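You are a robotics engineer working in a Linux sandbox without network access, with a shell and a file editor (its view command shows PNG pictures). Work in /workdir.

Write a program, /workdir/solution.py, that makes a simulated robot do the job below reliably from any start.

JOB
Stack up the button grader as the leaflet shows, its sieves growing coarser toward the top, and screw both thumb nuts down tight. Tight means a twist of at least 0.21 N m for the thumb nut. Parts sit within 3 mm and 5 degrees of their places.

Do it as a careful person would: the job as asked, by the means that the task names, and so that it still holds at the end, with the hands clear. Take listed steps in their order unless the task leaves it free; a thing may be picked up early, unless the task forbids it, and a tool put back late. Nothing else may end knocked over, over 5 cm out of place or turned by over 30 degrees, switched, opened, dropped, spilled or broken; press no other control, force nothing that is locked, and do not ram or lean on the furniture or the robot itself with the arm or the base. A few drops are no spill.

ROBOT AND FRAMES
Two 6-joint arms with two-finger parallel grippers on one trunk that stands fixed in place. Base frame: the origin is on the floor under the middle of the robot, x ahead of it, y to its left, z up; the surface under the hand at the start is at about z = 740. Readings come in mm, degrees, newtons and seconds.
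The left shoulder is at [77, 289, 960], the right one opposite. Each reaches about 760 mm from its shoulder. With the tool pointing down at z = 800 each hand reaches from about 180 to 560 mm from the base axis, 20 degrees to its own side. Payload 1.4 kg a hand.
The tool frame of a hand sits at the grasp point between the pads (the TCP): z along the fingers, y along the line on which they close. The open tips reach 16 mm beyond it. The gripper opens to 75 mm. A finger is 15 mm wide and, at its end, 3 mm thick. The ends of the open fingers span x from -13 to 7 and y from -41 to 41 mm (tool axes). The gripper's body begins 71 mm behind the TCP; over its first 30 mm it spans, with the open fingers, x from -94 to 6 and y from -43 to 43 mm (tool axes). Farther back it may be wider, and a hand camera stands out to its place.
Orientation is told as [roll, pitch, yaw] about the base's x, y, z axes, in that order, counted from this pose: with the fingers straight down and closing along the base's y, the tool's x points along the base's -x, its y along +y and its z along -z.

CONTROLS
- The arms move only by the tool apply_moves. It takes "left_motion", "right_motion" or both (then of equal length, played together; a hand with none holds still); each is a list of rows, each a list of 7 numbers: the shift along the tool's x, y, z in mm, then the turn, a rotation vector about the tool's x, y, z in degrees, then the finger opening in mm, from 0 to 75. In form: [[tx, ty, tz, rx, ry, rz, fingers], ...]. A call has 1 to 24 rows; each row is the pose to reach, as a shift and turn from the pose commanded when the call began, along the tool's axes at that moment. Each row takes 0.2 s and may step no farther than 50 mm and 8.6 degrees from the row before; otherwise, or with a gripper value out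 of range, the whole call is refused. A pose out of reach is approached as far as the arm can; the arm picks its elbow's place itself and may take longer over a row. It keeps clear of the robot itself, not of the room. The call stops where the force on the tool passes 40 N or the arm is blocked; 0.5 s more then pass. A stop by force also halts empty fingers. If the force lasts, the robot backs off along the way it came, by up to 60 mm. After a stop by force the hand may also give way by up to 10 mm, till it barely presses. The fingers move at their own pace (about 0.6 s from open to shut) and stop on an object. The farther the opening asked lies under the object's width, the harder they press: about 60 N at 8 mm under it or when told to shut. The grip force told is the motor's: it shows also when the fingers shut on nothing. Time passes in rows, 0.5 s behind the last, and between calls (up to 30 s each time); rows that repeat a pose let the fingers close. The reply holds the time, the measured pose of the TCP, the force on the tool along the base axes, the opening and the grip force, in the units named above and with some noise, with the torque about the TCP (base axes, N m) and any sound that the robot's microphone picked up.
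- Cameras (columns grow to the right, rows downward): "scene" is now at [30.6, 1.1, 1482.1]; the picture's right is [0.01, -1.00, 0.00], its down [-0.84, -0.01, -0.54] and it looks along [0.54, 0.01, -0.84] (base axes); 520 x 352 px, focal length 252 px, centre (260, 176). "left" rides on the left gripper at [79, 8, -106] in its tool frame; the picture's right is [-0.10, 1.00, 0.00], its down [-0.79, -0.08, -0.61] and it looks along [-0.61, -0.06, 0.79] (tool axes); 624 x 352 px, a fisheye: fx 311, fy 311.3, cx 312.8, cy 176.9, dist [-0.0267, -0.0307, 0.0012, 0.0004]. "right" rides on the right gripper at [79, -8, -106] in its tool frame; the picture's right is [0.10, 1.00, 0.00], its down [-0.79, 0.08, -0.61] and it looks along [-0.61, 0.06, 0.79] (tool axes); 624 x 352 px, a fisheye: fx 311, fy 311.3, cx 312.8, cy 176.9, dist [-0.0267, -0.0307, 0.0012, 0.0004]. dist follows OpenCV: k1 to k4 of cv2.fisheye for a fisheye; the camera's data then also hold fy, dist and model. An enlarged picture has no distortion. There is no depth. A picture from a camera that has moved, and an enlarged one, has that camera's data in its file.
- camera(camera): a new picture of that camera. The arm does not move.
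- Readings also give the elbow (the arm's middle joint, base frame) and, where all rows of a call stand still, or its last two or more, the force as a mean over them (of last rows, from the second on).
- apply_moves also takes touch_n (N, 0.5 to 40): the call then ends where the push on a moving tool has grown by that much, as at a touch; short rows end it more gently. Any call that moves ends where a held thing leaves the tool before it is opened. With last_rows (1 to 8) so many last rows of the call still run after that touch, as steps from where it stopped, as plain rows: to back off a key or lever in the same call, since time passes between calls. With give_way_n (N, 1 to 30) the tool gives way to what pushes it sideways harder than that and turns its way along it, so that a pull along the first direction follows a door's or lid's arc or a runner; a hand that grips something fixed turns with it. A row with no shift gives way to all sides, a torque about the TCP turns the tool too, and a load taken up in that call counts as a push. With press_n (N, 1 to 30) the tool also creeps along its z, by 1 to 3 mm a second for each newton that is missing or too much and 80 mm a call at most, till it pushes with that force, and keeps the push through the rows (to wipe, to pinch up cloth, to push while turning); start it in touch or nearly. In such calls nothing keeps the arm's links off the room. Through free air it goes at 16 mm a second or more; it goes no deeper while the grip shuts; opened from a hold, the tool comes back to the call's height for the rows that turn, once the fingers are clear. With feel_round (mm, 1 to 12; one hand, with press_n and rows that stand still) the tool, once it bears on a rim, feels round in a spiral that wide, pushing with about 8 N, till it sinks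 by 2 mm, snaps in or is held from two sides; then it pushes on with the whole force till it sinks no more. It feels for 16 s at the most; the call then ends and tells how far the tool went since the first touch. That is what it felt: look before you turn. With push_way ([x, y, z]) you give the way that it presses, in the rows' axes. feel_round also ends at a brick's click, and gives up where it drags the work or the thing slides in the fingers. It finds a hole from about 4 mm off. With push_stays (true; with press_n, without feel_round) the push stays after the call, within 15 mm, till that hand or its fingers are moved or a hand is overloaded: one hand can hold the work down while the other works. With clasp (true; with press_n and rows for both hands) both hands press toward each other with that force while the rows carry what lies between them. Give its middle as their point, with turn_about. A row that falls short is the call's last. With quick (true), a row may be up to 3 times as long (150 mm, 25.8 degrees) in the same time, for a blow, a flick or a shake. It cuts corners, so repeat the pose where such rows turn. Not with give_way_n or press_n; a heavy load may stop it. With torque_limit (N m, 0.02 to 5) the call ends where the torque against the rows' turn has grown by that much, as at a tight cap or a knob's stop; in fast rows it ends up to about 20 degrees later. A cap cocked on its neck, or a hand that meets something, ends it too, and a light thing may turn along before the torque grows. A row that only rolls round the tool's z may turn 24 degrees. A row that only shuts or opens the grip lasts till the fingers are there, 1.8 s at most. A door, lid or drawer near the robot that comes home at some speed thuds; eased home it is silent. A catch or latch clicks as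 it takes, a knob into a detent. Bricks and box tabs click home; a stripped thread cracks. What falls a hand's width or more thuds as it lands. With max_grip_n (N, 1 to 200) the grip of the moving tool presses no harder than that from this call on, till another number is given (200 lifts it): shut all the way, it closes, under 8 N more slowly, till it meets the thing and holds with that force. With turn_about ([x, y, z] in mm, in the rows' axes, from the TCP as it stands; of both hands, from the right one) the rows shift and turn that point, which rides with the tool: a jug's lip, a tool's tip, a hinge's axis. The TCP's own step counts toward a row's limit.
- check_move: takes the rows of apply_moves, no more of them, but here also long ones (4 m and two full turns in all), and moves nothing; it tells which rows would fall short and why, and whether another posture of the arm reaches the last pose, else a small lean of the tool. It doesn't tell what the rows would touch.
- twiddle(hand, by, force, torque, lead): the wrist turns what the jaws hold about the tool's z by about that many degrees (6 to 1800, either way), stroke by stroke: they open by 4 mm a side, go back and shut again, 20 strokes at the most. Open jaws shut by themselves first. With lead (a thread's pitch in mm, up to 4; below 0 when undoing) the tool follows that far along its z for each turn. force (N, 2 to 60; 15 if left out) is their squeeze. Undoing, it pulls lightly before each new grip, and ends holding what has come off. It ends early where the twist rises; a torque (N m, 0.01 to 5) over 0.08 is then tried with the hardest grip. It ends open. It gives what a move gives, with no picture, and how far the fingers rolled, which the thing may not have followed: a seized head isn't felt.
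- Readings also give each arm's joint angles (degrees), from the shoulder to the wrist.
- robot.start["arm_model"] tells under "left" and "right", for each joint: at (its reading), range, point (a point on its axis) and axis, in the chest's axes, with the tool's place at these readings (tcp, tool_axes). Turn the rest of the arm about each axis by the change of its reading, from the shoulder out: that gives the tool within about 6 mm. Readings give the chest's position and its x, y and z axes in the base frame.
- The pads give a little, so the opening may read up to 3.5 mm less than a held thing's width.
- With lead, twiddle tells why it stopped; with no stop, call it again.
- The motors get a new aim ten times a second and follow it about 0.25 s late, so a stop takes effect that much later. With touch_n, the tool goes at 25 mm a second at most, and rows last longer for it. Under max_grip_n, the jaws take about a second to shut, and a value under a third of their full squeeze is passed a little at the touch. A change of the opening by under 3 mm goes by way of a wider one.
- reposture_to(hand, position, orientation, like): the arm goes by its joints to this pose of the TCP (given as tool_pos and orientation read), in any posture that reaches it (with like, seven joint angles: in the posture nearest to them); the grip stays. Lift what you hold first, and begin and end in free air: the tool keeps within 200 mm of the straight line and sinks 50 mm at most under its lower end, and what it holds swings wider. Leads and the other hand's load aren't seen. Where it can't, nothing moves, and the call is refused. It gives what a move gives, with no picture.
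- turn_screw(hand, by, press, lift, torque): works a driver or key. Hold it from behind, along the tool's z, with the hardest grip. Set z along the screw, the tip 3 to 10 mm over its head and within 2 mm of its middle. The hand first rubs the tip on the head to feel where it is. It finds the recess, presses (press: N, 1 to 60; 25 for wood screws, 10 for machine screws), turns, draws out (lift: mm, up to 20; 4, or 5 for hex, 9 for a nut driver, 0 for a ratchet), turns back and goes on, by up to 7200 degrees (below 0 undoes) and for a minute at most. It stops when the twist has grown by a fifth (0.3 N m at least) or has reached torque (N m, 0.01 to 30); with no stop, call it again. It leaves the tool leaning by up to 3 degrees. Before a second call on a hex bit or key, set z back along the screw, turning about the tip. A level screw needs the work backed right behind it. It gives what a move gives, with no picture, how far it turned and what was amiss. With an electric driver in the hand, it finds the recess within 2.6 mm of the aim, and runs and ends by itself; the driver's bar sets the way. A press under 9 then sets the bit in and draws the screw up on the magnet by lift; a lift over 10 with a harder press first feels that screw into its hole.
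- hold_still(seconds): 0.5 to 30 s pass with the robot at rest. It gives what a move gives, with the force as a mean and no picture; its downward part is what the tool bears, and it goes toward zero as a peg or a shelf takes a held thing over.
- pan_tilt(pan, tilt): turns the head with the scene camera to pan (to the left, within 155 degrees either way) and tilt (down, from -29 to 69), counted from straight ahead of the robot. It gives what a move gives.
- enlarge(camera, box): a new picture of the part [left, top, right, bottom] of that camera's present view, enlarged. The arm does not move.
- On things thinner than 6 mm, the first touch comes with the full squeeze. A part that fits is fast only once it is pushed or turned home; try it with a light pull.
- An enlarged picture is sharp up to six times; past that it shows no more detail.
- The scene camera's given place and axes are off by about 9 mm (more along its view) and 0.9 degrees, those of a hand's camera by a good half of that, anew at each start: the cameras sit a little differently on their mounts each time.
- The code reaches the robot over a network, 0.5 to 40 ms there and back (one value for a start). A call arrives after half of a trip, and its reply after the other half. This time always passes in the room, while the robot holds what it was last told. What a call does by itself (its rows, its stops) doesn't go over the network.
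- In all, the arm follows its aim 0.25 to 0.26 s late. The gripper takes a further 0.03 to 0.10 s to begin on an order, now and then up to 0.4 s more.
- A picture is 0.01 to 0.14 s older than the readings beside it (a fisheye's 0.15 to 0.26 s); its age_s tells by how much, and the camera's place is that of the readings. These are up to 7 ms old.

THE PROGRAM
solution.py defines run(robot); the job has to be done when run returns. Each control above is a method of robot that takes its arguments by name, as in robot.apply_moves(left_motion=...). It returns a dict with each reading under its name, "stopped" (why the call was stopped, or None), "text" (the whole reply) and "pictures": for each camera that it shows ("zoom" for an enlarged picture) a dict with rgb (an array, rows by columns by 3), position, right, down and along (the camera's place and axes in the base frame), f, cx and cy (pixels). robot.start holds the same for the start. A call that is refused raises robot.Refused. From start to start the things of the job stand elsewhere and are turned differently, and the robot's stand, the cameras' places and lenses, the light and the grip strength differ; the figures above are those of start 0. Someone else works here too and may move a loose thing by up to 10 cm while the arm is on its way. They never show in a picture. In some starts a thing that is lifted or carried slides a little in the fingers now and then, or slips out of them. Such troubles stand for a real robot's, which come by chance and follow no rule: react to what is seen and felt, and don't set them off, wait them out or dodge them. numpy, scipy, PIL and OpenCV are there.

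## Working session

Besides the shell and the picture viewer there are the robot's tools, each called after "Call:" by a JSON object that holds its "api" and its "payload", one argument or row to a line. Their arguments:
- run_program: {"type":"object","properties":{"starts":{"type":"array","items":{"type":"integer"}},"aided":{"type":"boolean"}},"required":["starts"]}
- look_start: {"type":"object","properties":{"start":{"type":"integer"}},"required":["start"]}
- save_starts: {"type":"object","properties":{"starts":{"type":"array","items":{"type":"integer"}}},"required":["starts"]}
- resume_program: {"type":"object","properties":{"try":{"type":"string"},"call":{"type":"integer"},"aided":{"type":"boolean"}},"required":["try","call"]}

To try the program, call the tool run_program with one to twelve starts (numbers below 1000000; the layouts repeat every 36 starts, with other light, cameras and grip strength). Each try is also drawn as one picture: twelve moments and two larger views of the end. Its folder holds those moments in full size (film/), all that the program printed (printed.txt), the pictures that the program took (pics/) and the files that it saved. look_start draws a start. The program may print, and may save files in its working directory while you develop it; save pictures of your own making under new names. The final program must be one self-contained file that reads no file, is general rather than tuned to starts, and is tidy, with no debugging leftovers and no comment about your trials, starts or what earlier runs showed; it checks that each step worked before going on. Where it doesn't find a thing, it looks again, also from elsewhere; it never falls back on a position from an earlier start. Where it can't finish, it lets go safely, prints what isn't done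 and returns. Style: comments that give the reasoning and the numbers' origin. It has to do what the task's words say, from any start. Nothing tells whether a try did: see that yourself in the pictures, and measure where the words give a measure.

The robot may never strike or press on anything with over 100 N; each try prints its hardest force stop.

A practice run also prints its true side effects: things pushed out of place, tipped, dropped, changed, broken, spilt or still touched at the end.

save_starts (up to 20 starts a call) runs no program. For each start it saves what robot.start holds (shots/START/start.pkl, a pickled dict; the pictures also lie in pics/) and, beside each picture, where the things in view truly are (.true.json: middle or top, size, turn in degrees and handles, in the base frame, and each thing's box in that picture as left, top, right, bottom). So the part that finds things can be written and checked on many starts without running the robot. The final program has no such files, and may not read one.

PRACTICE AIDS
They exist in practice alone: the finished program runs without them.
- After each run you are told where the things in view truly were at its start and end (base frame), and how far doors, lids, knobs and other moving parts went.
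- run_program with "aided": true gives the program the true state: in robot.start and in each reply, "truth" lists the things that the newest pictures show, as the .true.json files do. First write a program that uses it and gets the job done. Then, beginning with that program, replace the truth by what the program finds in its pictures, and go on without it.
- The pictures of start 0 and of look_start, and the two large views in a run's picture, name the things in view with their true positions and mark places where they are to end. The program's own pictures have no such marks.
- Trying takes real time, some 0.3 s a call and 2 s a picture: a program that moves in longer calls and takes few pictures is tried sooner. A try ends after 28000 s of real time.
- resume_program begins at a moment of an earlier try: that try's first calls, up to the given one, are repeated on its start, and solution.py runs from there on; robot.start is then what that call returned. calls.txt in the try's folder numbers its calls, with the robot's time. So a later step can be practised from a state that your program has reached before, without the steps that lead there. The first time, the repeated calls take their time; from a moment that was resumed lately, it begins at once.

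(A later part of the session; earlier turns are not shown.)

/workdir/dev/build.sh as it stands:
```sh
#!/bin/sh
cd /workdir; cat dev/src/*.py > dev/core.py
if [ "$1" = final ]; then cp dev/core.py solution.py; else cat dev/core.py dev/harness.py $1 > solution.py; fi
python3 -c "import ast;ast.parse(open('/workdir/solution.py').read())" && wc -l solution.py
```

```bash
cd /workdir; cat dev/src/45_room.py; cat dev/src/40_arm.py
```

```text
# ---------------------------------------------------------------------------------- planning

HEADINGS = np.arange(-120, 121, 8.0)
PITCHES = (0, 10, 20, 28, 35, 41, 46, 50)   # by 57 degrees the hand camera meets the table
FOREIGN_HEIGHT = 75     # allowed for whatever lies beside the work; clothes stand 65 mm high
TIPS = 12               # so many balls of hand_balls are fingertips
# The robot keeps clear of the shelf that it stands on and of its arms' feet. These blocks cover
# the poses that check_move refuses, with 10 mm to spare for the errors of the readings.
STAND = [block((0, 170), (-500, 500), (700, 854)), block((0, 125), (240, 360), (700, 960)),
         block((0, 125), (-360, -240), (700, 960))]

# A way to take or leave a part: `hold` is the tool's pose in the part's axes, `heading` the yaw
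# of those axes. The hand comes down `rise` mm, and with each of them it moves out by `slant`.
Grip = namedtuple('Grip', 'cost arm hold heading rise slant')
NO_GRIP = Grip(np.inf, None, None, 0, 0, 0)


def cheapest(grips):
    return min(grips, key=lambda grip: grip.cost, default=NO_GRIP)


def hand_balls(opening, camera_side):
    """Balls (x, y, z, radius) that fill the hand, from the task's figures, pictures and touch."""
    def pair(x, y, z, radius):
        return [(x, side * (opening / 2 + y), z, radius) for side in (1, -1)]
    fingers = [(3.5, 1.5, 13, 3), (-3, 1.5, 11, 3), (2, 3, -2, 4), (-8, 3, -2, 4),
               (1, 5, -16, 5.5), (-14, 4, -16, 5.5), (-2, 9, -33, 9), (-22, 7, -33, 9),
               (-5, 13, -55, 13), (-28, 10, -55, 13), (-45, 8, -60, 10)]
    plate = [(x, y, -86, 17) for x in (-78, -55, -32, -9) for y in (-27, 0, 27)]
    wrist = [(-88, 0, -77, 8), (-44, 0, -125, 36), (-44, 0, -168, 45)]
    camera = [(86, 18 * camera_side, -120, 16), (86, -2 * camera_side, -120, 16),
              (80, 8 * camera_side, -108, 12), (50, 4 * camera_side, -125, 14), (15, 0, -130, 14)]
    return np.array([ball for finger in fingers for ball in pair(*finger)] + plate + wrist + camera)


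def load_balls(shape, in_hand):
    """Balls along the outside of a held part, in tool axes."""
    if shape is BAR:
        centres, radius = [(x, y, 6) for x in np.linspace(-77, 77, 13) for y in (-10, 10)], 7
    elif shape.radius > 20:
        centres, radius = [(45 * math.cos(a), 45 * math.sin(a), z)
                           for a in np.radians(range(0, 360, 15)) for z in (6, 25)], 6
    else:
        centres, radius = [(0, 0, shape.height / 2)], shape.radius
    return np.c_[carry(in_hand, centres), [radius] * len(centres)]


def placed(tools, balls):
    return balls_at(carry(tools, balls[:, :3]), balls[:, 3])


def hold_pose(handling, pitch, side=1):
    """The tool's pose in a part's axes. The middle of the pads lies at x = 1.5."""
    axes = aimed(0, pitch)
    return pose([0, side * handling.aside, handling.height] - axes @ [1.5, 0, handling.depth], axes)


def opening_for(handling, hold):
    """Fingers that come down askew have to be wider apart."""
    return handling.width + handling.play + handling.width * abs(hold[0, 1])


def holds(shape, rough):
    """All the holds on a part, each with a cost: leaning fingers meet more and see less.

    A fallen part is turned up by leaning the hand from 50 degrees one way to 40 the other way.
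    Rough holds are only good for bringing a part closer: the bar is taken askew, a fallen part
    from either end, anything else by the very fingertips and as high up as may be.
    """
    handling = shape.handling
    found = [((pitch / 45) ** 2, hold_pose(handling, pitch, side))
             for pitch in PITCHES for side in ((1, -1) if handling.aside else (1,))]
    if isinstance(shape, Fallen):
        found = found + [(cost, spin(180) @ hold) for cost, hold in found] if rough else found[-1:]
    elif rough and shape is BAR:
        found += [(2 + abs(askew) / 8, spin(askew) @ hold_pose(handling, pitch))
                  for askew in (12, -12, 21, -21, 30, -30) for pitch in (41, 48)]
    elif rough and not handling.aside:
        tips = handling._replace(depth=13, height=handling.height + 2)
        found += [(pitch / 4 - 10, hold_pose(tips, pitch)) for pitch in (50, 53, 56)]
    return found


def eased(hold):
    """On the table a part may be let go a little askew, since the hand can lean only so far."""
    pitch = -math.degrees(math.asin(hold[2, 0]))
    return hold @ pose(axes=turn([0, pitch - np.clip(pitch, -36, 56), 0]))


def faced(place, headings):
    """A level part's pose at that place, for each heading."""
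    return np.array([pose(place[:3, 3]) @ spin(heading) for heading in headings])


def backed(tools, rise, slant):
    """Where the hand is on its way to a goal, at some height. The last 30 mm are upright."""
    return pose(-slant * max(0, rise - 30)) @ raised(tools, rise)


class Room:
    """Knows what is in a hand's way, and chooses grips and routes that keep clear of it."""

    def __init__(self, parts, arms):
        self.parts, self.arms, self.base = parts, arms, parts[0]
        self.foreign = np.full(GRID.shape[:2], 999.0)
        self.floor = np.ones(GRID.shape[:2], bool)
        self.shunned = []       # arms and their goals, where a mishap has happened

    def map(self, eyes):
        """All that is neither wood nor a part is foreign, save the drop in front of the table."""
        ours = np.any([footprint(part, spread=True) < 12 for part in self.parts if part.known], 0)
        other = cv2.morphologyEx(np.uint8(~eyes.clear & ~ours), cv2.MORPH_OPEN, np.ones((9, 9)))
        wood = cv2.morphologyEx(np.uint8(eyes.table & (eyes.clear | ours)), cv2.MORPH_OPEN,
                                np.ones((15, 15)))
        front = np.median(wood.argmax(0)[wood.any(0)]).astype(int)
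        self.floor = eyes.table & (other == 0)
        self.floor[:front], other[:front + 10] = False, 0
        self.foreign = CELL * cv2.distanceTransform(1 - other, cv2.DIST_L2, 5)

    def gaps(self, balls, skip=(), table=True):
        """The room that the tightest ball has to the table, the robot's stand and the parts."""
        centres, radii = balls[..., :3], balls[..., 3]
        gaps = centres[..., 2] - TABLE if table else np.full(radii.shape, 999.0)
        near = centres[..., 0] < 200 + radii
        for solid in STAND:
            gaps[near] = np.minimum(gaps[near], solid.distance(centres[near]))
        for part in self.parts:
            if part.known and part not in skip and not isinstance(part.parent, Gripper):
                local = carry(inverse(part.pose()), centres)
                near = ((length(local[..., :2]) < part.shape.radius + radii + 30)
                        & (local[..., 2] < part.shape.height + radii + 30))
                for solid in part.shape.solids:
                    gaps[near] = np.minimum(gaps[near], solid.distance(local[near]))
        return (gaps - radii).min(-1)

    def foreign_gaps(self, balls):
        above = balls[..., 2] - TABLE
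        if not self.base.known:     # its rods may stand anywhere
            return (above - ROD_TOP - balls[..., 3]).min(-1)
        cell = ((balls[..., :2] - GRID[0, 0]) / CELL).clip(0, np.subtract(GRID.shape[:2], 1))
        beside = self.foreign[cell[..., 0].astype(int), cell[..., 1].astype(int)]
        return (np.maximum(beside, above - FOREIGN_HEIGHT) - balls[..., 3]).min(-1)

    def costs(self, arm, tools, opening, touched, rise, slant=0, load=np.zeros((0, 4))):
        """How awkward each pose is to reach from `rise` above; infinite if it cannot be done.

        The fingertips and the load are meant to come close to the table and the `touched` parts.
        """
        angles = arm.angles_for(tools)
        costs = arm.chain.strain(angles)
        fine = np.isfinite(costs)
        if fine.any():
            tools, balls, steps = tools[fine], hand_balls(opening, arm.side), int(rise / 12) + 2
            column = np.array([backed(tools, lift, slant) for lift in np.linspace(0, rise, steps)])
            top = arm.angles_for(column[-1])
            tips = self.gaps(placed(column, np.r_[balls[:TIPS], load]), touched, table=False).min(0)
            hand = placed(column, balls[TIPS:])
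            forearm = arm.forearm(np.linspace(angles[fine], np.nan_to_num(top), steps))
            body = np.minimum(self.gaps(hand), self.gaps(forearm)).min(0)
            risk = (2 * np.exp(-tips.clip(0) / 3) + 4 * np.exp(-body.clip(0) / 6)
                    + 1.5 * (self.foreign_gaps(hand[0]) < 5) + arm.chain.strain(top) / 3)
            for goal in (goal for culprit, goal in self.shunned if culprit is arm):
                risk += 1.5 * np.exp(-(gap(tools, goal) ** 2 / loose(40, 20) ** 2).sum(1))
            costs[fine] += np.where((tips > 0.5) & (body > 2), risk, np.inf)
        return costs

    def best_end(self, arm, part, hold, place):
        """The cheapest way to have a part in some hold at a place, to take it or to leave it.

        Near the rods the hand has to come down past them; where the arm cannot reach that high
        above the place, it may come in slantwise from its shoulder.
        """
        handling, low = part.shape.handling, on_table(place)
        headings = yaw_of(place) + np.array(part.shape.faces) if part.shape.faces else HEADINGS
        backward = hold[2, 0] > 0.2     # then the wrist hangs far out over the table
        near = length(place[:2, 3] - self.base.pose()[:2, 3]) < (350 if backward else 150)
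        rise = max(TABLE + ROD_TOP + 25 - place[2, 3] if near else 0, 60 if low else 0)
        touched = [part] + [other for other in self.parts if other.parent is self.base and not low]
        tools, best = faced(place, headings) @ hold, NO_GRIP
        for slope in (0, 0.3, 0.6) if low else (0,):
            if best.cost > 1.5:
                slant = slope * arm.outward(place)
                load = load_balls(part.shape, inverse(hold))[:None if slope else 0]
                costs = slope + self.costs(arm, tools, opening_for(handling, hold), touched,
                                           rise, slant, load)
                best = cheapest([best, Grip(costs.min(), arm, hold, headings[costs.argmin()],
                                            rise, slant)])
        return best

    def best_grip(self, part, places, rough=False):
        """The cheapest grip that has a part at all these places, as it is at the first."""
        best = NO_GRIP
        for (cost, hold), arm in itertools.product(holds(part.shape, rough), self.arms):
            for place in places[::-1]:
                if cost < best.cost:
                    grip = self.best_end(arm, part, hold, place)
                    cost += grip.cost
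            if cost < best.cost:
                best = grip._replace(cost=cost)
        return best

    def best_pinch(self, lid):
        """The best grip on the lid's knob between the nuts; an upright hand sees the most."""
        grips = [((pitch / 45) ** 2, self.best_end(arm, lid, hold_pose(KNOB, pitch), lid.pose()))
                 for arm, pitch in itertools.product(self.arms, PITCHES)]
        return cheapest(grip._replace(cost=grip.cost + cost) for cost, grip in grips)

    def best_sweep(self, place):
        """The grip on a nut that can swing farthest about its rod, and the two ends of the swing.

        Up there the camera is clear of the table, so the fingers may lean further than usual.
        """
        best, ends, handling = NO_GRIP, None, NUT.handling
        for arm, pitch in itertools.product(self.arms, (*PITCHES, 56, 62)):
            hold, opening = hold_pose(handling, pitch), handling.width + handling.play
            costs = self.costs(arm, faced(place, HEADINGS) @ hold, opening, self.parts, 6)
            low = high = middle = costs.argmin()
            while low > 0 and costs[low - 1] < 2:
                low -= 1
            while high + 1 < len(costs) and costs[high + 1] < 2:
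                high += 1
            cost = 10 / max(high - low, 1e-9) + (pitch / 80) ** 2
            if cost < min(best.cost, 9):
                cost += self.costs(arm, faced(place, HEADINGS[[middle]]) @ hold, opening,
                                   self.parts, 30)[0]
                if cost < best.cost:
                    best = Grip(cost, arm, hold, HEADINGS[middle], 30, 0)
                    ends = HEADINGS[[low, high]]
        return best, ends

    def route(self, arm, goal, margin=14.0):
        """Poses on the joints' straight way to a goal, the shoulder lifted to keep the margin.

        It is lifted no more than that, so that a part that slips out has less far to fall.
        """
        start, end = arm.links.angles(), arm.angles_for([goal])[0]
        if not np.isfinite(end).all():
            raise OutOfReach(f"a pose is out of the {arm.name} arm's reach")
        balls = hand_balls(max(arm.opening, arm.width), arm.side)
        if arm.held:
            balls = np.r_[balls, load_balls(arm.held.shape, arm.held.value)]
        count = int(abs((end - start) / [2.2, 3, 3, 5, 5, 7]).max()) + 2    # some 20 mm a step
        path, lifts, shoulder = np.linspace(start, end, count), np.arange(30.0), np.eye(6)[1]
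        column = path - lifts[:, None, None] * shoulder
        column = np.concatenate([placed(arm.poses_for(column), balls), arm.forearm(column)], -2)
        room = np.minimum(self.gaps(column), self.foreign_gaps(column))
        room[:, [0, -1]] = margin       # the two ends are given
        need = ((room < margin) * (lifts[:, None] + 1)).max(0)
        # Rise a step early, and then by 3 degrees, some 25 mm, a step at most.
        apart = abs(np.arange(count)[:, None] - np.arange(count))
        need = (need - 3 * (apart - 1).clip(0)).max(1).clip(0)
        path = arm.poses_for(np.maximum(path - need[:, None] * shoulder, arm.chain.limits[0] + 2))
        way = np.array([arm.pose(), *line_between(arm.pose(), path[0], 20), *path[1:-1],
                        *line_between(path[-2], path[-1], 20), *line_between(path[-1], goal, 20)])
        room = self.gaps(placed(way, balls))
        if room.min() < min(room[0], room[-1], 5) - 3:
            raise Trouble(f'the {arm.name} hand finds no clear way')
        return way[1:]


# ---------------------------------------------------------------------------------- the arms

JOINTS = [0, 1, 3, 4, 5, 6]     # of the seven readings, the third is no joint
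# Measured per joint, shoulder to wrist, in degrees: how far the command must lead before the
# joint gives, the middle of that dead band, how much a stop scatters, and half the play between
# motor and link. Each 100 mm of lever that the gripper's weight has adds droop and friction.
# The stiffness is in N m a degree.
FRICTION = np.array([0.23, 0.48, 0.54, 0.59, 0.41, 0.28])
BIAS = np.array([0, -0.11, -0.1, 0.06, 0.06, 0])
SCATTER = np.array([0.06, 0.2, 0.33, 0.3, 0.13, 0.12])
PLAY = np.array([0.15, 0.04, 0.025, 0.06, 0.08, 0.04])
DROOP = np.array([0, 0.14, -0.1, 0.5, 0.8, 0])
LOAD_FRICTION = np.array([0, 0.1, 0, 0, 0, 0])
STIFFNESS = np.radians([80, 80, 80, 5, 5, 5])
< truncated lines 277-332 >
...m = np.minimum(angles - self.limits[0], self.limits[1] - angles).min(-1)
        room = np.minimum(room, angles[..., 2] - 24)
        cost = (np.exp((12 - room.clip(0)) / 6) + ((angles[..., 4] - 90) / 55) ** 4
                + ((angles[..., 4] - 90) / 80) ** 2)
        return np.where(room > 6, cost, np.inf)


class Links:
    """The true end of an arm: its base sits askew, and its joints are offset, loose and droop.

    The spreads are the measured differences between the readings and what hand pictures show.
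    """

    def __init__(self, belief, chain):
        self.chain, self.shoulder = chain, pose(chain.points[0])
        self.root = Frame(belief, None, self.shoulder @ nudge([0, 0, -2, 0, -0.9, 0]),
                          [9, 9, 3, 0.35, 0.5, 0.35])
        self.value = np.r_[np.zeros(6), PLAY, DROOP]
        belief.enrol(self, np.r_[0.8, 0.8, 0.8, 2.2, 2.2, 2.2, 0.01 + PLAY / 3,
                                 0, 0.1, 0.2, 0.35, 0.2, 0])
        self.motors, self.slack = chain.zero.copy(), np.zeros(6)

    @staticmethod
    def corrected(value, error):
        return value + error

    def play(self):
        return np.maximum(self.value[6:12], 0.005)

    def follow(self, motors):
        """A motor that turns back first crosses the play: slack runs from -1 to 1."""
        self.slack = np.clip(self.slack + (motors - self.motors) / self.play(), -1, 1)
        self.motors = motors

    def levers(self, angles):
        """The lever of the gripper's weight on each joint, in 100 mm."""
        tool, slopes = self.chain.forward(angles)
        weight = (tool[..., :3, :3] @ [-44, 0, -110])[..., None]
        rise = (np.degrees(slopes[..., 2, :]) + slopes[..., 3, :] * weight[..., 1, :]
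                - slopes[..., 4, :] * weight[..., 0, :])
        return -rise / 100

    def bend(self, angles):
        return self.value[:6] + self.value[12:] * self.levers(angles)

    def angles(self):
        return self.motors + self.bend(self.motors) - self.value[6:12] * self.slack

    def footing(self):
        return self.root.pose() @ inverse(self.shoulder)

    def pose(self):
        return self.footing() @ self.chain.forward(self.angles())[0]

    def jacobian(self):
        tool, slopes = self.chain.forward(self.angles())
        slopes = np.kron(np.eye(2), tool[:3, :3].T) @ slopes
        result = transfer(inverse(self.shoulder) @ tool) @ self.root.jacobian()
        result[:, self.slots] += np.c_[slopes, -slopes * self.slack,
                                       slopes * self.levers(self.motors)]
        return result


def balls_at(centres, radii):
    return np.concatenate([centres, np.broadcast_to(radii, centres.shape[:-1])[..., None]], -1)


def tool_reading(reply, name):
    axes = Rotation.from_euler('xyz', reply[name + '_orientation'], degrees=True).as_matrix()
    return pose(reply[name + '_tool_pos'], axes @ DOWN)


def line_between(start, end, pace):
    """Poses on a straight way, at most pace mm apart, that ease in at the end."""
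    step = gap(start, end)
    far = max(length(step[:3]), 4 * length(step[3:]))       # 4 mm count as much as a degree
    marks, stride = [far], 2.0
    while marks[-1] > stride + 1:
        marks.append(marks[-1] - stride)
        stride = min(pace, 2.5 * stride)
    return [shifted(start, step * mark / (far + 1e-9)) for mark in reversed(marks)]


class Servo:
    """Keeps track of the pose that the robot is told to hold, and of its joints' friction.

    Rows count from the commanded pose, which the robot never tells. So a Kalman filter of its
    own learns the error of that pose (six moves) and each joint's extra friction (six angles)
    from how the joints trail. Its spreads are the measured scatter of moves through free air.
    """

    FRESH = np.diag(np.r_[loose(0.3, 0.3), 0.11 * FRICTION + 0.4 * LOAD_FRICTION] ** 2)
    DRIFT = np.diag(np.r_[loose(0.06, 0.01), np.zeros(6)] ** 2)
    STOP = np.diag(loose(0.33, 0.11) ** 2)

    def __init__(self, links, command):
        self.links, self.command = links, command
        self.way, self.extra, self.cov = np.ones(6), np.zeros(6), self.FRESH.copy()

    def fade(self, kept):
        """Keep only these shares of what has been learnt."""
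        self.extra *= kept[6:]
        self.cov = self.FRESH + np.outer(kept, kept) * (self.cov - self.FRESH)

    def restart(self, command, moved):
        self.command, self.way = command, np.where(abs(moved) > SCATTER, np.sign(moved), self.way)
        self.fade(np.repeat([0, 1], 6))

    def advance(self, command, moved):
        link = block_diag(transfer(inverse(self.command) @ command), np.eye(6))
        self.command, self.cov = command, link @ self.cov @ link.T + self.DRIFT
        self.fade(np.repeat([1, math.exp(-length(moved) / 150)], 6))

    def leads(self, angles):
        """For some postures in turn: the leads for friction and for play, which both depend on
        the way that a joint last moved, and which joints are still on the move at the end.
        """
        anchor, ways = self.links.angles(), []
        for posture in angles:
            change = posture - anchor
            self.way = np.where(change * self.way < -SCATTER / 3, -self.way, self.way)
            pressing = change * self.way > 0
            anchor = np.where(pressing, posture, anchor)
            ways.append(self.way)
        friction = FRICTION + LOAD_FRICTION * abs(self.links.levers(angles)) + self.extra
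        return BIAS + ways * friction, ways * self.links.play(), pressing

    def learn(self, surplus, sliding):
        """A joint that slides trails by just its lead, and no joint trails by more."""
        tool, slopes = self.links.chain.forward(self.links.motors)
        telling = sliding | (surplus * self.way > 0)
        to_joints = np.linalg.inv(np.kron(np.eye(2), tool[:3, :3].T) @ slopes)[telling]
        rows = np.c_[-to_joints, np.diag(self.way)[telling]]
        noise = to_joints @ self.STOP @ to_joints.T + np.diag(SCATTER[telling] ** 2 / 4)
        gain = self.cov @ rows.T @ np.linalg.inv(rows @ self.cov @ rows.T + noise)
        error = gain @ surplus[telling].clip(-1.5, 1.5)
        self.command, self.extra = self.command @ nudge(error[:6]), self.extra + error[6:]
        self.cov = self.cov - gain @ rows @ self.cov


class Gripper(Frame):
    """The fingers. As a parent, it holds a part."""

    shape = gripper(75.0)


class Arm:
    """One arm with its gripper and camera. Goals are true poses of the fingers."""

    WANDER = loose(0.5, 0.1)    # what the model of Links leaves unexplained between postures

    def __init__(self, robot, belief, name):
        self.robot, self.name, self.side = robot, name, 1 if name == 'left' else -1
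        start = robot.start
        self.chain = Chain(start['arm_model'][name], start['chest position'])
        self.links = Links(belief, self.chain)
        self.wander = Frame(belief, self.links, np.eye(4), self.WANDER)
        self.hand = Gripper(belief, self.wander, np.eye(4), loose(0.7, 0.25))
        self.servo, picture = Servo(self.links, tool_reading(start, name)), start['pictures'][name]
        self.camera = Camera(belief, name, picture, self.wander,
                             inverse(self.servo.command) @ camera_pose(picture),
                             [3.5, 3.5, 6.5, 0.4, 0.4, 0.4])
        self.opening, self.width, self.held, self.way_out = 75.0, 75.0, None, None
        self.berth, self.parked = pose([230, 470 * self.side, 990], aimed(40 * self.side, 0)), False

    def pose(self):
        return self.hand.pose()

    def outward(self, place):
        return unit((place[:3, 3] - self.chain.points[0]) * [1, 1, 0])

    def call(self, control, **arguments):
        reply = getattr(self.robot, control)(**arguments)
        # The pose is read more finely than the joint angles, so they are worked out from it.
        motors = np.array(reply[self.name + '_joint angles'])[JOINTS]
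        exact = self.chain.solve(tool_reading(reply, self.name)[None], motors)[0]
        motors = exact if abs(exact - motors).max() < 0.5 else motors
        travel = length(motors - self.links.motors)
        self.links.follow(motors)
        keep = math.exp(-travel / 40)
        self.wander.value = nudge(keep * gap(np.eye(4), self.wander.value))
        self.wander.loosen(self.WANDER * math.sqrt(1.01 - keep ** 2), keep)
        width = reply[self.name + '_width']
        if abs(width - self.width) > 0.4:
            self.hand.shape = gripper(max(width, 0.0))
        self.width, self.reply = width, reply
        return reply

    def reposture(self, goal, like):
        """Go by the joints to a pose as read. After it the commanded pose is known again."""
        angles = Rotation.from_matrix(goal[:3, :3] @ DOWN).as_euler('xyz', degrees=True)
        before = self.links.motors
        self.call('reposture_to', hand=self.name, position=goal[:3, 3].tolist(),
                  orientation=angles.tolist(), like=np.insert(like, 2, 0).tolist())
        self.servo.restart(goal, self.links.motors - before)

    def play_rows(self, aims, **limits):
        """Send commanded poses, in as many rows and calls as it takes."""
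        self.parked, commands = False, [self.servo.command]
        for aim in aims:
            last, step = commands[-1], gap(commands[-1], aim)
            count = int(max(length(step[:3]) / 45, length(step[3:]) / 8)) + 1    # a row's limits
            commands += [shifted(last, step * k / count) for k in range(1, count + 1)]
        for first in range(1, len(commands), 24):
            batch, before = np.array(commands[first:first + 24]), self.links.motors
            rows = [[*step, self.opening]
                    for step in gap(np.eye(4), inverse(self.servo.command) @ batch).tolist()]
            reply = self.call('apply_moves', **{self.name + '_motion': rows}, **limits)
            self.servo.advance(batch[-1], self.links.motors - before)
            if reply['stopped'] or 'out of reach' in reply['text']:
                self.servo.restart(tool_reading(reply, self.name), np.zeros(6))
                with suppress(self.robot.Refused):
                    self.reposture(self.servo.command, self.links.motors)
                if reply['stopped']:
                    raise Trouble(f"the {self.name} arm stopped: {reply['stopped']}")
                raise OutOfReach(f'the {self.name} arm fell short of a pose')

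    def grip(self, opening, force=None):
        self.opening = float(opening)
        self.play_rows([self.servo.command], **({'max_grip_n': force} if force else {}))

    def spans(self, width):
        """Whether the fingers are shut on something that thick; the pads give by up to 3.5 mm."""
        return self.opening == 0 and self.width > max(0.8, width - 4)

    def take(self, name, width, squeeze):
        before = self.opening
        self.grip(0, squeeze)
        if not self.spans(width) or self.width > before - 11:       # they have 14 mm of play
            raise Trouble(f'the fingers closed to {self.width} mm on the {name}')

    def angles_for(self, goals):
        tip = inverse(self.wander.value @ self.hand.value)
        return self.chain.solve(inverse(self.links.footing()) @ np.array(goals) @ tip)

    def poses_for(self, angles):
        tip = self.wander.value @ self.hand.value
        return self.links.footing() @ self.chain.forward(angles)[0] @ tip

    def forearm(self, angles):
        """Balls along the forearm, and round the wrist's motor, which touches at up to 57 mm."""
        joints = self.chain.unfold(angles)[2][..., 2:5, :]
        blend = np.array([(0.5, 0.5, 0), (0.25, 0.75, 0), (0, 1, 0), (0, 0, 1)])
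        return balls_at(carry(self.links.footing(), blend @ joints), [45, 45, 45, 57])

    def give(self, angles, force):
        """How far the joints yield when the hand bears its load and pushes through its middle."""
        tool, slopes = self.chain.forward(angles)
        force, middle = np.array(force, float), np.zeros(3)
        if self.held:
            force[2] += self.held.shape.handling.weight
            middle = carry(self.held.value, [[0, 0, self.held.shape.height / 2]])[0]
        moment = np.cross(tool[..., :3, :3] @ middle, force) / 1000
        return (np.degrees(force @ slopes[..., :3, :]) / 1000
                + (moment[..., None] * slopes[..., 3:, :]).sum(-2)) / STIFFNESS

    def drive(self, path, force=(0, 0, 0), free=True):
        """Follow true poses, one a row. Only moves through free air teach about the friction."""
        angles = self.angles_for(path)
        # With the elbow all but straight, the hand may be centimetres from where it is read.
        if not np.isfinite(angles).all() or angles[-1, 2] < 27:
            raise OutOfReach(f"a pose is out of the {self.name} arm's reach")
        leads, play, pressing = self.servo.leads(angles)
        leads += self.give(angles, force)
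        aims = (angles - self.links.bend(angles) + play + leads).clip(
            self.chain.limits[0] + 0.5, self.chain.limits[1] - 0.5)
        before = self.links.motors
        self.play_rows(self.chain.forward(aims)[0])
        if free:
            self.servo.learn(aims[-1] - leads[-1] - self.links.motors,
                             pressing & (abs(self.links.motors - before) > 2 * SCATTER))

    def go(self, goal, pace=15.0, **how):
        self.drive(line_between(self.pose(), goal, pace), **how)

    def sink(self, goal, height, **how):
        """Straight down to a goal from that high above it, slowly enough to get in line first."""
        self.drive([raised(goal, lift) for lift in np.linspace(height, 0, int(height / 3) + 2)],
                   **how)

    def land(self, goal, height, within):
        """Every stop scatters by about a millimetre, and more where joints have just turned back.

        So a stop that misses is not corrected on the spot: the hand comes down anew.
        """
        for attempt in range(3):
            if attempt:
                self.go(raised(goal, height + 4))
            self.sink(goal, height)
            miss = gap(self.pose(), goal)
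            if length(miss[:3] * [1, 1, 0.5]) < within * (1 + attempt / 4):
                return

    def leave(self):
        """Go back up the way that the hand came down, at first straight up."""
        if self.way_out is not None:
            start, top = self.pose(), self.way_out
            clear = raised(start, np.clip(top[2, 3] - start[2, 3], 0, 26))
            try:
                self.drive([*line_between(clear, start, 10)[-2::-1], *line_between(clear, top, 20)])
            except OutOfReach:      # close to its own stand the robot takes no small steps
                self.way_out = None
                self.drive([clear, top])
            self.way_out = None

    def park(self):
        """Beside the table, where the arm hides nothing from the scene camera."""
        self.reposture(self.berth, self.chain.solve(self.berth[None])[0])
        self.parked = True
```

View /workdir/runs/038_start224/film/06_468s.png

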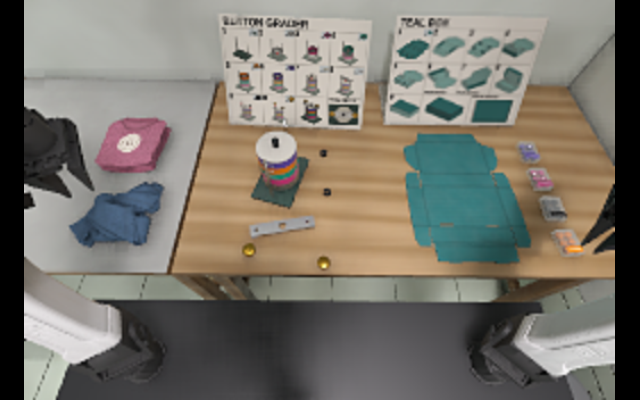

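```bash
cd /workdir/dev; cat calls.py; cat ck.py; cat resume.sh; sed -n 1,200p harness.py; ls ../runs/038_start224/pics | sed -n 1,5p;  ls ../runs/038_start224/pics | grep -n "^3[12]"; cat ../runs/038_start224/printed.txt | head -20
```

```text
import sys,pickle,numpy as np
np.set_printoptions(precision=1,suppress=True,linewidth=200)
start,log=pickle.load(open(f'/workdir/runs/{sys.argv[1]}/log.pkl','rb'));a,b,arm=int(sys.argv[2]),int(sys.argv[3]),sys.argv[4];n=int(sys.argv[6]) if len(sys.argv)>6 else 0
for name,k,r in log:
    if isinstance(r,str):
        if a<=n<=b: print('refused',name,r)
        continue
    n+=1
    if a<=n<=b:
        rows=k.get(arm+'_motion')
        print(n,name,len(rows) if rows else '',np.array(rows[-1]) if rows else '',*[np.array(r[arm+x]) for x in('_tool_pos','_orientation','_joint angles','_wrist_force') if arm+x in r],r.get('stopped'))
        if 'pictures' in r and r['pictures']: p=list(r['pictures'].values())[0];print('    cam',np.array(p['position']),p.get('age_s'))
        if len(sys.argv)>5: print('     ',[(t['centre'],t['tilt']) for t in r.get('truth') or [] if t['name']==sys.argv[5]])
import pickle,zlib,importlib,numpy as np
def load(mod,path):
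    S=importlib.import_module(mod);S.NOTE=lambda *a:print(*a)
    class R: Refused=Exception
    j=S.DECODE(pickle.loads(zlib.decompress(open(path,'rb').read())),R());return S,j
#!/bin/sh
# usage: resume.sh runs/X/ck_N.bin [extra]
cd /workdir; dev/build.sh $2; echo "RESUME = '$(base64 -w0 $1)'" >> solution.py


# ============================== development harness (never part of the final program)
import os, pickle, time, traceback, sys
np.set_printoptions(precision=2, suppress=True, linewidth=200)
def tilt_of(place):
    return math.degrees(math.acos(min(1.0, place[2, 2])))
class H: pass
H.n = 0; H.log = []; H.truth = None; H.pic = 0; H.out = None; H.t = 0; H.job = None; H.dir = '.'
def NOTE(*a):
    if H.out is None: H.out = open(H.dir + '/notes.txt', 'w')
    print(f'[{H.n} {H.t:.0f}s]', *[round(float(x), 2) if isinstance(x, (float, np.floating)) else x for x in a], file=H.out, flush=True)
TN = {'base': 'grader base', 'lid': 'grader lid'}
def TRUTH(job, only=None):
    if not H.truth: return
    out = []
    for p in job.parts:
        if not p.known or (only and p not in only): continue
        c = carry(p.pose(), [[0, 0, p.shape.height / 2]])[0]
        ts = [t for t in H.truth if t['name'] == TN.get(p.name, p.name)]
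        if not ts: continue
        t = min(ts, key=lambda t: length(np.array(t['centre']) - c)); d = c - t['centre']
        out.append(f"{p.name[:4]}({d[0]:.1f},{d[1]:.1f},{d[2]:.1f}" + (f" t{t['tilt']}" if t.get('tilt') else '') + ')')
    NOTE('  err', ' '.join(out))
def SEEN(d): return ' '.join(p.name[:4] + ('' if v else '!') for p, v in d.items())
def OFFSETS(job):
    T = {t['name']: np.array(t['centre'][:2]) for t in H.truth or []}
    return ' '.join(f"{p.name[:2]}{T[TN.get(p.name, p.name)] - T['grader base']}" for p in job.tiers if p.parent is job.base and TN.get(p.name, p.name) in T and 'grader base' in T)
def LIES(fits):
    best = {}
    for sc, sh, _ in fits: k = round(tilt_of(sh.lie)); best[k] = max(best.get(k, 0), round(float(sc), 2))
    return best
def OWN(m, seat): return np.r_[m[:3] @ seat[:3, :3], m[3:] @ seat[:3, :3]]
def LOST(job):
    for n in {TN.get(p.name, p.name) for p in job.parts if not p.known}:
        NOTE('  lost', n, [(t['centre'], t.get('tilt'), t.get('yaw')) for t in H.truth or [] if t['name'] == n])
def NUTS():
    if not H.truth: return ''
    return ' '.join(f"{t['name'][:3]}({t['centre'][0]:.0f},{t['centre'][1]:.0f},{t['centre'][2]:.0f} y{t['yaw']:.0f} t{t['tilt']})" for t in H.truth if t['name'] in ('thumb nut', 'collar', 'grader base') and t['centre'][2] > 800)
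class Spy:
    def __init__(s, robot): s.r = robot; s.start = robot.start; s.Refused = robot.Refused
    def __getattr__(s, name):
        if name.startswith('__') or name == 'r': raise AttributeError(name)
        def f(**k):
            try: r = getattr(s.r, name)(**k)
            except s.r.Refused as e:
                NOTE('REFUSED', name, e); H.log.append((name, k, str(e))); raise
            H.n += 1; H.t = r.get('t', H.t)
            if r.get('truth'): H.truth = r['truth']
            if 'pictures' in r and r['pictures']:
                H.rgb = list(r['pictures'].values())[0]['rgb']; H.pic += 1
            for ln in r.get('text', '').split('\n'):
                if name not in ('enlarge', 'camera') and not ln.startswith(('t:', 'left_', 'right_', 'chest', 'head pan', 'left joints', 'right joints', 'stops so far')) and ln.strip(): NOTE('  TEXT', ln[:300])
            H.log.append((name, k, r)); return r
        return f
import io, base64, zlib
RESUME = None
def _consts():
    c = {'BASE': BASE, 'LID': LID, 'BAR': BAR, 'COLLAR': COLLAR, 'NUT': NUT}
    c.update({f'F{s.colour}{k}': s for u in FALLEN.values() for k, s in enumerate(u)})
    c.update({f'T{k}': e[1] for k, e in enumerate(STACK[:5])}); return c
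def ENCODE(job):
    ids = {id(v): k for k, v in _consts().items()}
    for a in job.arms:
        if hasattr(a, 'reply'): a.reply = {k: v for k, v in a.reply.items() if k != 'pictures'}
    seen = {}
    def enc(o):
        if isinstance(o, Spy): return ('@', 'robot')
        if id(o) in ids: return ('@', ids[id(o)])
        if isinstance(o, (list, tuple)): return ('L' if isinstance(o, list) else 'T', [enc(x) for x in o]) if o is not job.parts else ('P', 0)
        if globals().get(type(o).__name__) is type(o) and hasattr(o, '__dict__'):
            if id(o) in seen: return ('R', id(o))
            seen[id(o)] = 1
            return ('O', id(o), type(o).__name__, {k: enc(v) for k, v in o.__dict__.items()})
        return ('V', o)
    return enc(job), [id(p) for p in job.parts], H.n, H.pic
def CHECKPOINT(job):
    data = ENCODE(job)
    open(f'{H.dir}/ck_{H.n}.bin', 'wb').write(zlib.compress(pickle.dumps(data))); NOTE('CHECKPOINT', H.n)
def JOB(robot):
    if not RESUME: return Job(robot)
    return DECODE(pickle.loads(zlib.decompress(base64.b64decode(RESUME))), robot)
def DECODE(blob, robot):
    data, pids, H.n0, H.pic = blob
    objs, parts, c = {}, [], dict(_consts(), robot=robot)
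    def dec(e):
        k = e[0]
        if k == '@': return c[e[1]]
        if k == 'P': return parts
        if k in 'LT': return (list if k == 'L' else tuple)(dec(x) for x in e[1])
        if k == 'R': return objs[e[1]]
        if k == 'O':
            o = objs[e[1]] = object.__new__(globals()[e[2]])
            for n, v in e[3].items(): o.__dict__[n] = dec(v)
            return o
        return e[1]
    job = dec(data); parts += [objs[i] for i in pids]
    for p in parts: vars(p).setdefault('maybe_fallen', False)
    vars(job.eyes).setdefault("credit", np.ones(GRID.shape[:2]))
    job.eyes.base = parts[0]
    for p in parts: vars(p).setdefault("dismissed", False)
    for a in job.arms: a.hand.shape = gripper(max(a.width, 0.))
    H.n = H.n0
    return job
_absorb = Eyes.absorb
def absorb(self, sight, things, *a):
    sc = _absorb(self, sight, things, *a)
    sight.count = getattr(sight, 'count', 0) + 1
    NOTE(f'  fit p{H.pic}.{sight.count} {sight.camera.name} f={sight.focal:.0f}', ' '.join(f"{getattr(t, 'name', 'hand')[:4]}={v:.2f}" for t, v in sc.items()))
    im = np.clip(sight.image, 0, 255).astype(np.uint8)[..., ::-1].copy()
    for l in self.outlines(sight, things):
        if not len(l.pixels): continue
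        l.search(l.fine)
        for u, b, t, o in zip(l.pixels, l.border, l.trust, l.offsets):
            cv2.circle(im, (int(u[0] * 16), int(u[1] * 16)), 20, ((0, 255, 0) if b else (255, 255, 0)) if t > 0 and abs(o) < .7 * l.fine else (0, 0, 255), -1, cv2.LINE_AA, 4)
    os.makedirs(H.dir + '/fit', exist_ok=True); cv2.imwrite(f'{H.dir}/fit/{H.pic}.{sight.count}.jpg', im)
    return sc
Eyes.absorb = absorb

def WRAP(cls, name, before=None, after=None):
    f = getattr(cls, name)
    def g(self, *a, **k):
        if before: before(self, *a, **k)
        r = f(self, *a, **k)
        if after: after(self, r, *a, **k)
        return r
    setattr(cls, name, g)
def GRIP(g): return (round(float(g.cost), 2), g.arm.name, round(tilt_of(g.hold @ pose(axes=DOWN))), float(g.heading), round(float(g.rise)), g.slant) if g.arm else None
_print = print
def print(*a, **k):
    _print(*a, **k)
    if not k and str(a[0]).startswith('Mishap'): NOTE('TROUBLE', *a); CHECKPOINT(H.job)
_fits_near = Eyes.fits_near
def fits_near(self, part, place, sight):
    fits = list(_fits_near(self, part, place, sight)); NOTE('settle', part.name, place[:2, 3], LIES(fits)); return fits
Eyes.fits_near = fits_near
_stroke = Wrench.stroke
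def stroke(self, *a):
    for m in _stroke(self, *a): NOTE('  turn', self.heading, m, NUTS()); yield m
Wrench.stroke = stroke
WRAP(Arm, 'land', after=lambda s, r, goal, *a: NOTE('    landed', gap(s.pose(), goal)))
WRAP(Arm, 'take', after=lambda s, r, n, *a: NOTE('gripped', n, s.width, s.reply[s.name + '_grip_force']))
WRAP(Seating, 'ease', after=lambda s, r, aside, up: NOTE('down', up, r, s.miss(), s.arm.reply[s.arm.name + '_wrist_force']))
WRAP(Planner, 'hardship', after=lambda s, r, site: NOTE('hardship', site[:2, 3], r))
WRAP(Planner, 'relay', after=lambda s, r, p, *a: NOTE('relay', p.name, GRIP(r[0]), r[2], r[0].arm and (r[1][:2, 3], yaw_of(r[1]))))
WRAP(Room, 'best_sweep', after=lambda s, r, p: sys._getframe(2).f_code.co_name == 'reach' and NOTE('SWEEP', GRIP(r[0]), r[1]))
WRAP(Job, 'search', after=lambda s, r, *a: (NOTE('search: missing', [p.name for p in s.parts if not p.known]), TRUTH(s), LOST(s)))
WRAP(Job, 'calibrate', after=lambda s, r, *a: TRUTH(s))
WRAP(Job, 'look', after=lambda s, r, arm, *ps: (NOTE('look', sys._getframe(2).f_code.co_name, SEEN(r), getattr(H, 'seating', None) and (arm.held is H.seating.part or H.seating.part in ps) and H.seating.miss()), TRUTH(s, [s.base, *ps])))
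WRAP(Seating, '__init__', after=lambda s, r, *a: setattr(H, 'seating', s))
WRAP(Job, 'pick', before=lambda s, p, g: NOTE('PICK', p.name, GRIP(g)))
WRAP(Job, 'release', before=lambda s, arm, *a: NOTE('release', arm.held.name))
WRAP(Job, 'set_in', after=lambda s, r, *a: NOTE('SEATED', H.seating.part.name, H.seating.miss(), OFFSETS(s)))
def LEAN(job):
    T = {t['name']: np.array(t['centre'][:2]) for t in H.truth or []}
    return ' '.join(f"{p.name[:2]}{(p.pose()[:2, 3] - job.base.pose()[:2, 3]).round(1)}" for p in job.tiers[3:]) + ' true ' + OFFSETS(job)
WRAP(Room, 'best_pinch', after=lambda s, r, p: NOTE('PINCH', GRIP(r)))
WRAP(Job, 'look_at_stack', after=lambda s, r, *a: s.nuts[1].seated and NOTE('LEAN', LEAN(s)))
WRAP(Job, 'true_up', after=lambda s, r: NOTE('TRUED', LEAN(s)))
WRAP(Job, 'sits', after=lambda s, r, p: NOTE('SITS', p.name, r))
WRAP(Job, 'drag', before=lambda s, *a: NOTE('DRAG', *a))
WRAP(Job, 'watch', after=lambda s, r, w: NOTE('watch', s.clearance(w.nut)))
WRAP(Job, 'wring', after=lambda s, r, w, *a: NOTE('TWIST', w.nut in s.tight, np.median(s.idle[s.nuts.index(w.nut)] or [0]), s.clearance(w.nut)))
_init, _persist = Job.__init__, Job.persist
def init(self, robot):
    H.job = self
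    if not RESUME: return _init(self, robot)
    job = JOB(robot); vars(self).update(vars(job))
def persist(self, step, *a):
    n = step.__name__
    if RESUME and (n in ('begin', 'calibrate') or (n == 'prepare' and self.stack[0].seated) or (n == 'fit' and a[0].seated) or (n == 'run_down' and self.clearance(a[0]) <= 1)): return
    if n in ('prepare', 'fit', 'tighten', 'true_up'): CHECKPOINT(self)
    return _persist(self, step, *a)
Job.__init__, Job.persist = init, persist
_run = run
def run(robot):
    t0 = time.process_time()
    try: _run(Spy(robot))
    except Exception: NOTE(traceback.format_exc()); print(traceback.format_exc()[-600:])
    finally:
        NOTE('cpu', time.process_time() - t0, 'pictures', H.pic)
        if H.dir == '.': pickle.dump((robot.start, H.log), open('log.pkl', 'wb'))
000_left.json
000_left.png
000_right.json
000_right.png
000_scene.json
211:310_zoom.json
212:310_zoom.png
213:315_zoom.json
214:315_zoom.png
215:319_zoom.json
216:319_zoom.png
217:324_zoom.json
218:324_zoom.png
219:328_zoom.json
220:328_zoom.png
Mishap: stress: teal sieve.
Mishap: stress: orange sieve.
Mishap: the left arm stopped: stopped in row 9 (left hand): the force on the tool passed its limit at 40 N (the readings are from after the stop); the commanded pose is now the measured one.
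The grader is stacked up and tight.
```

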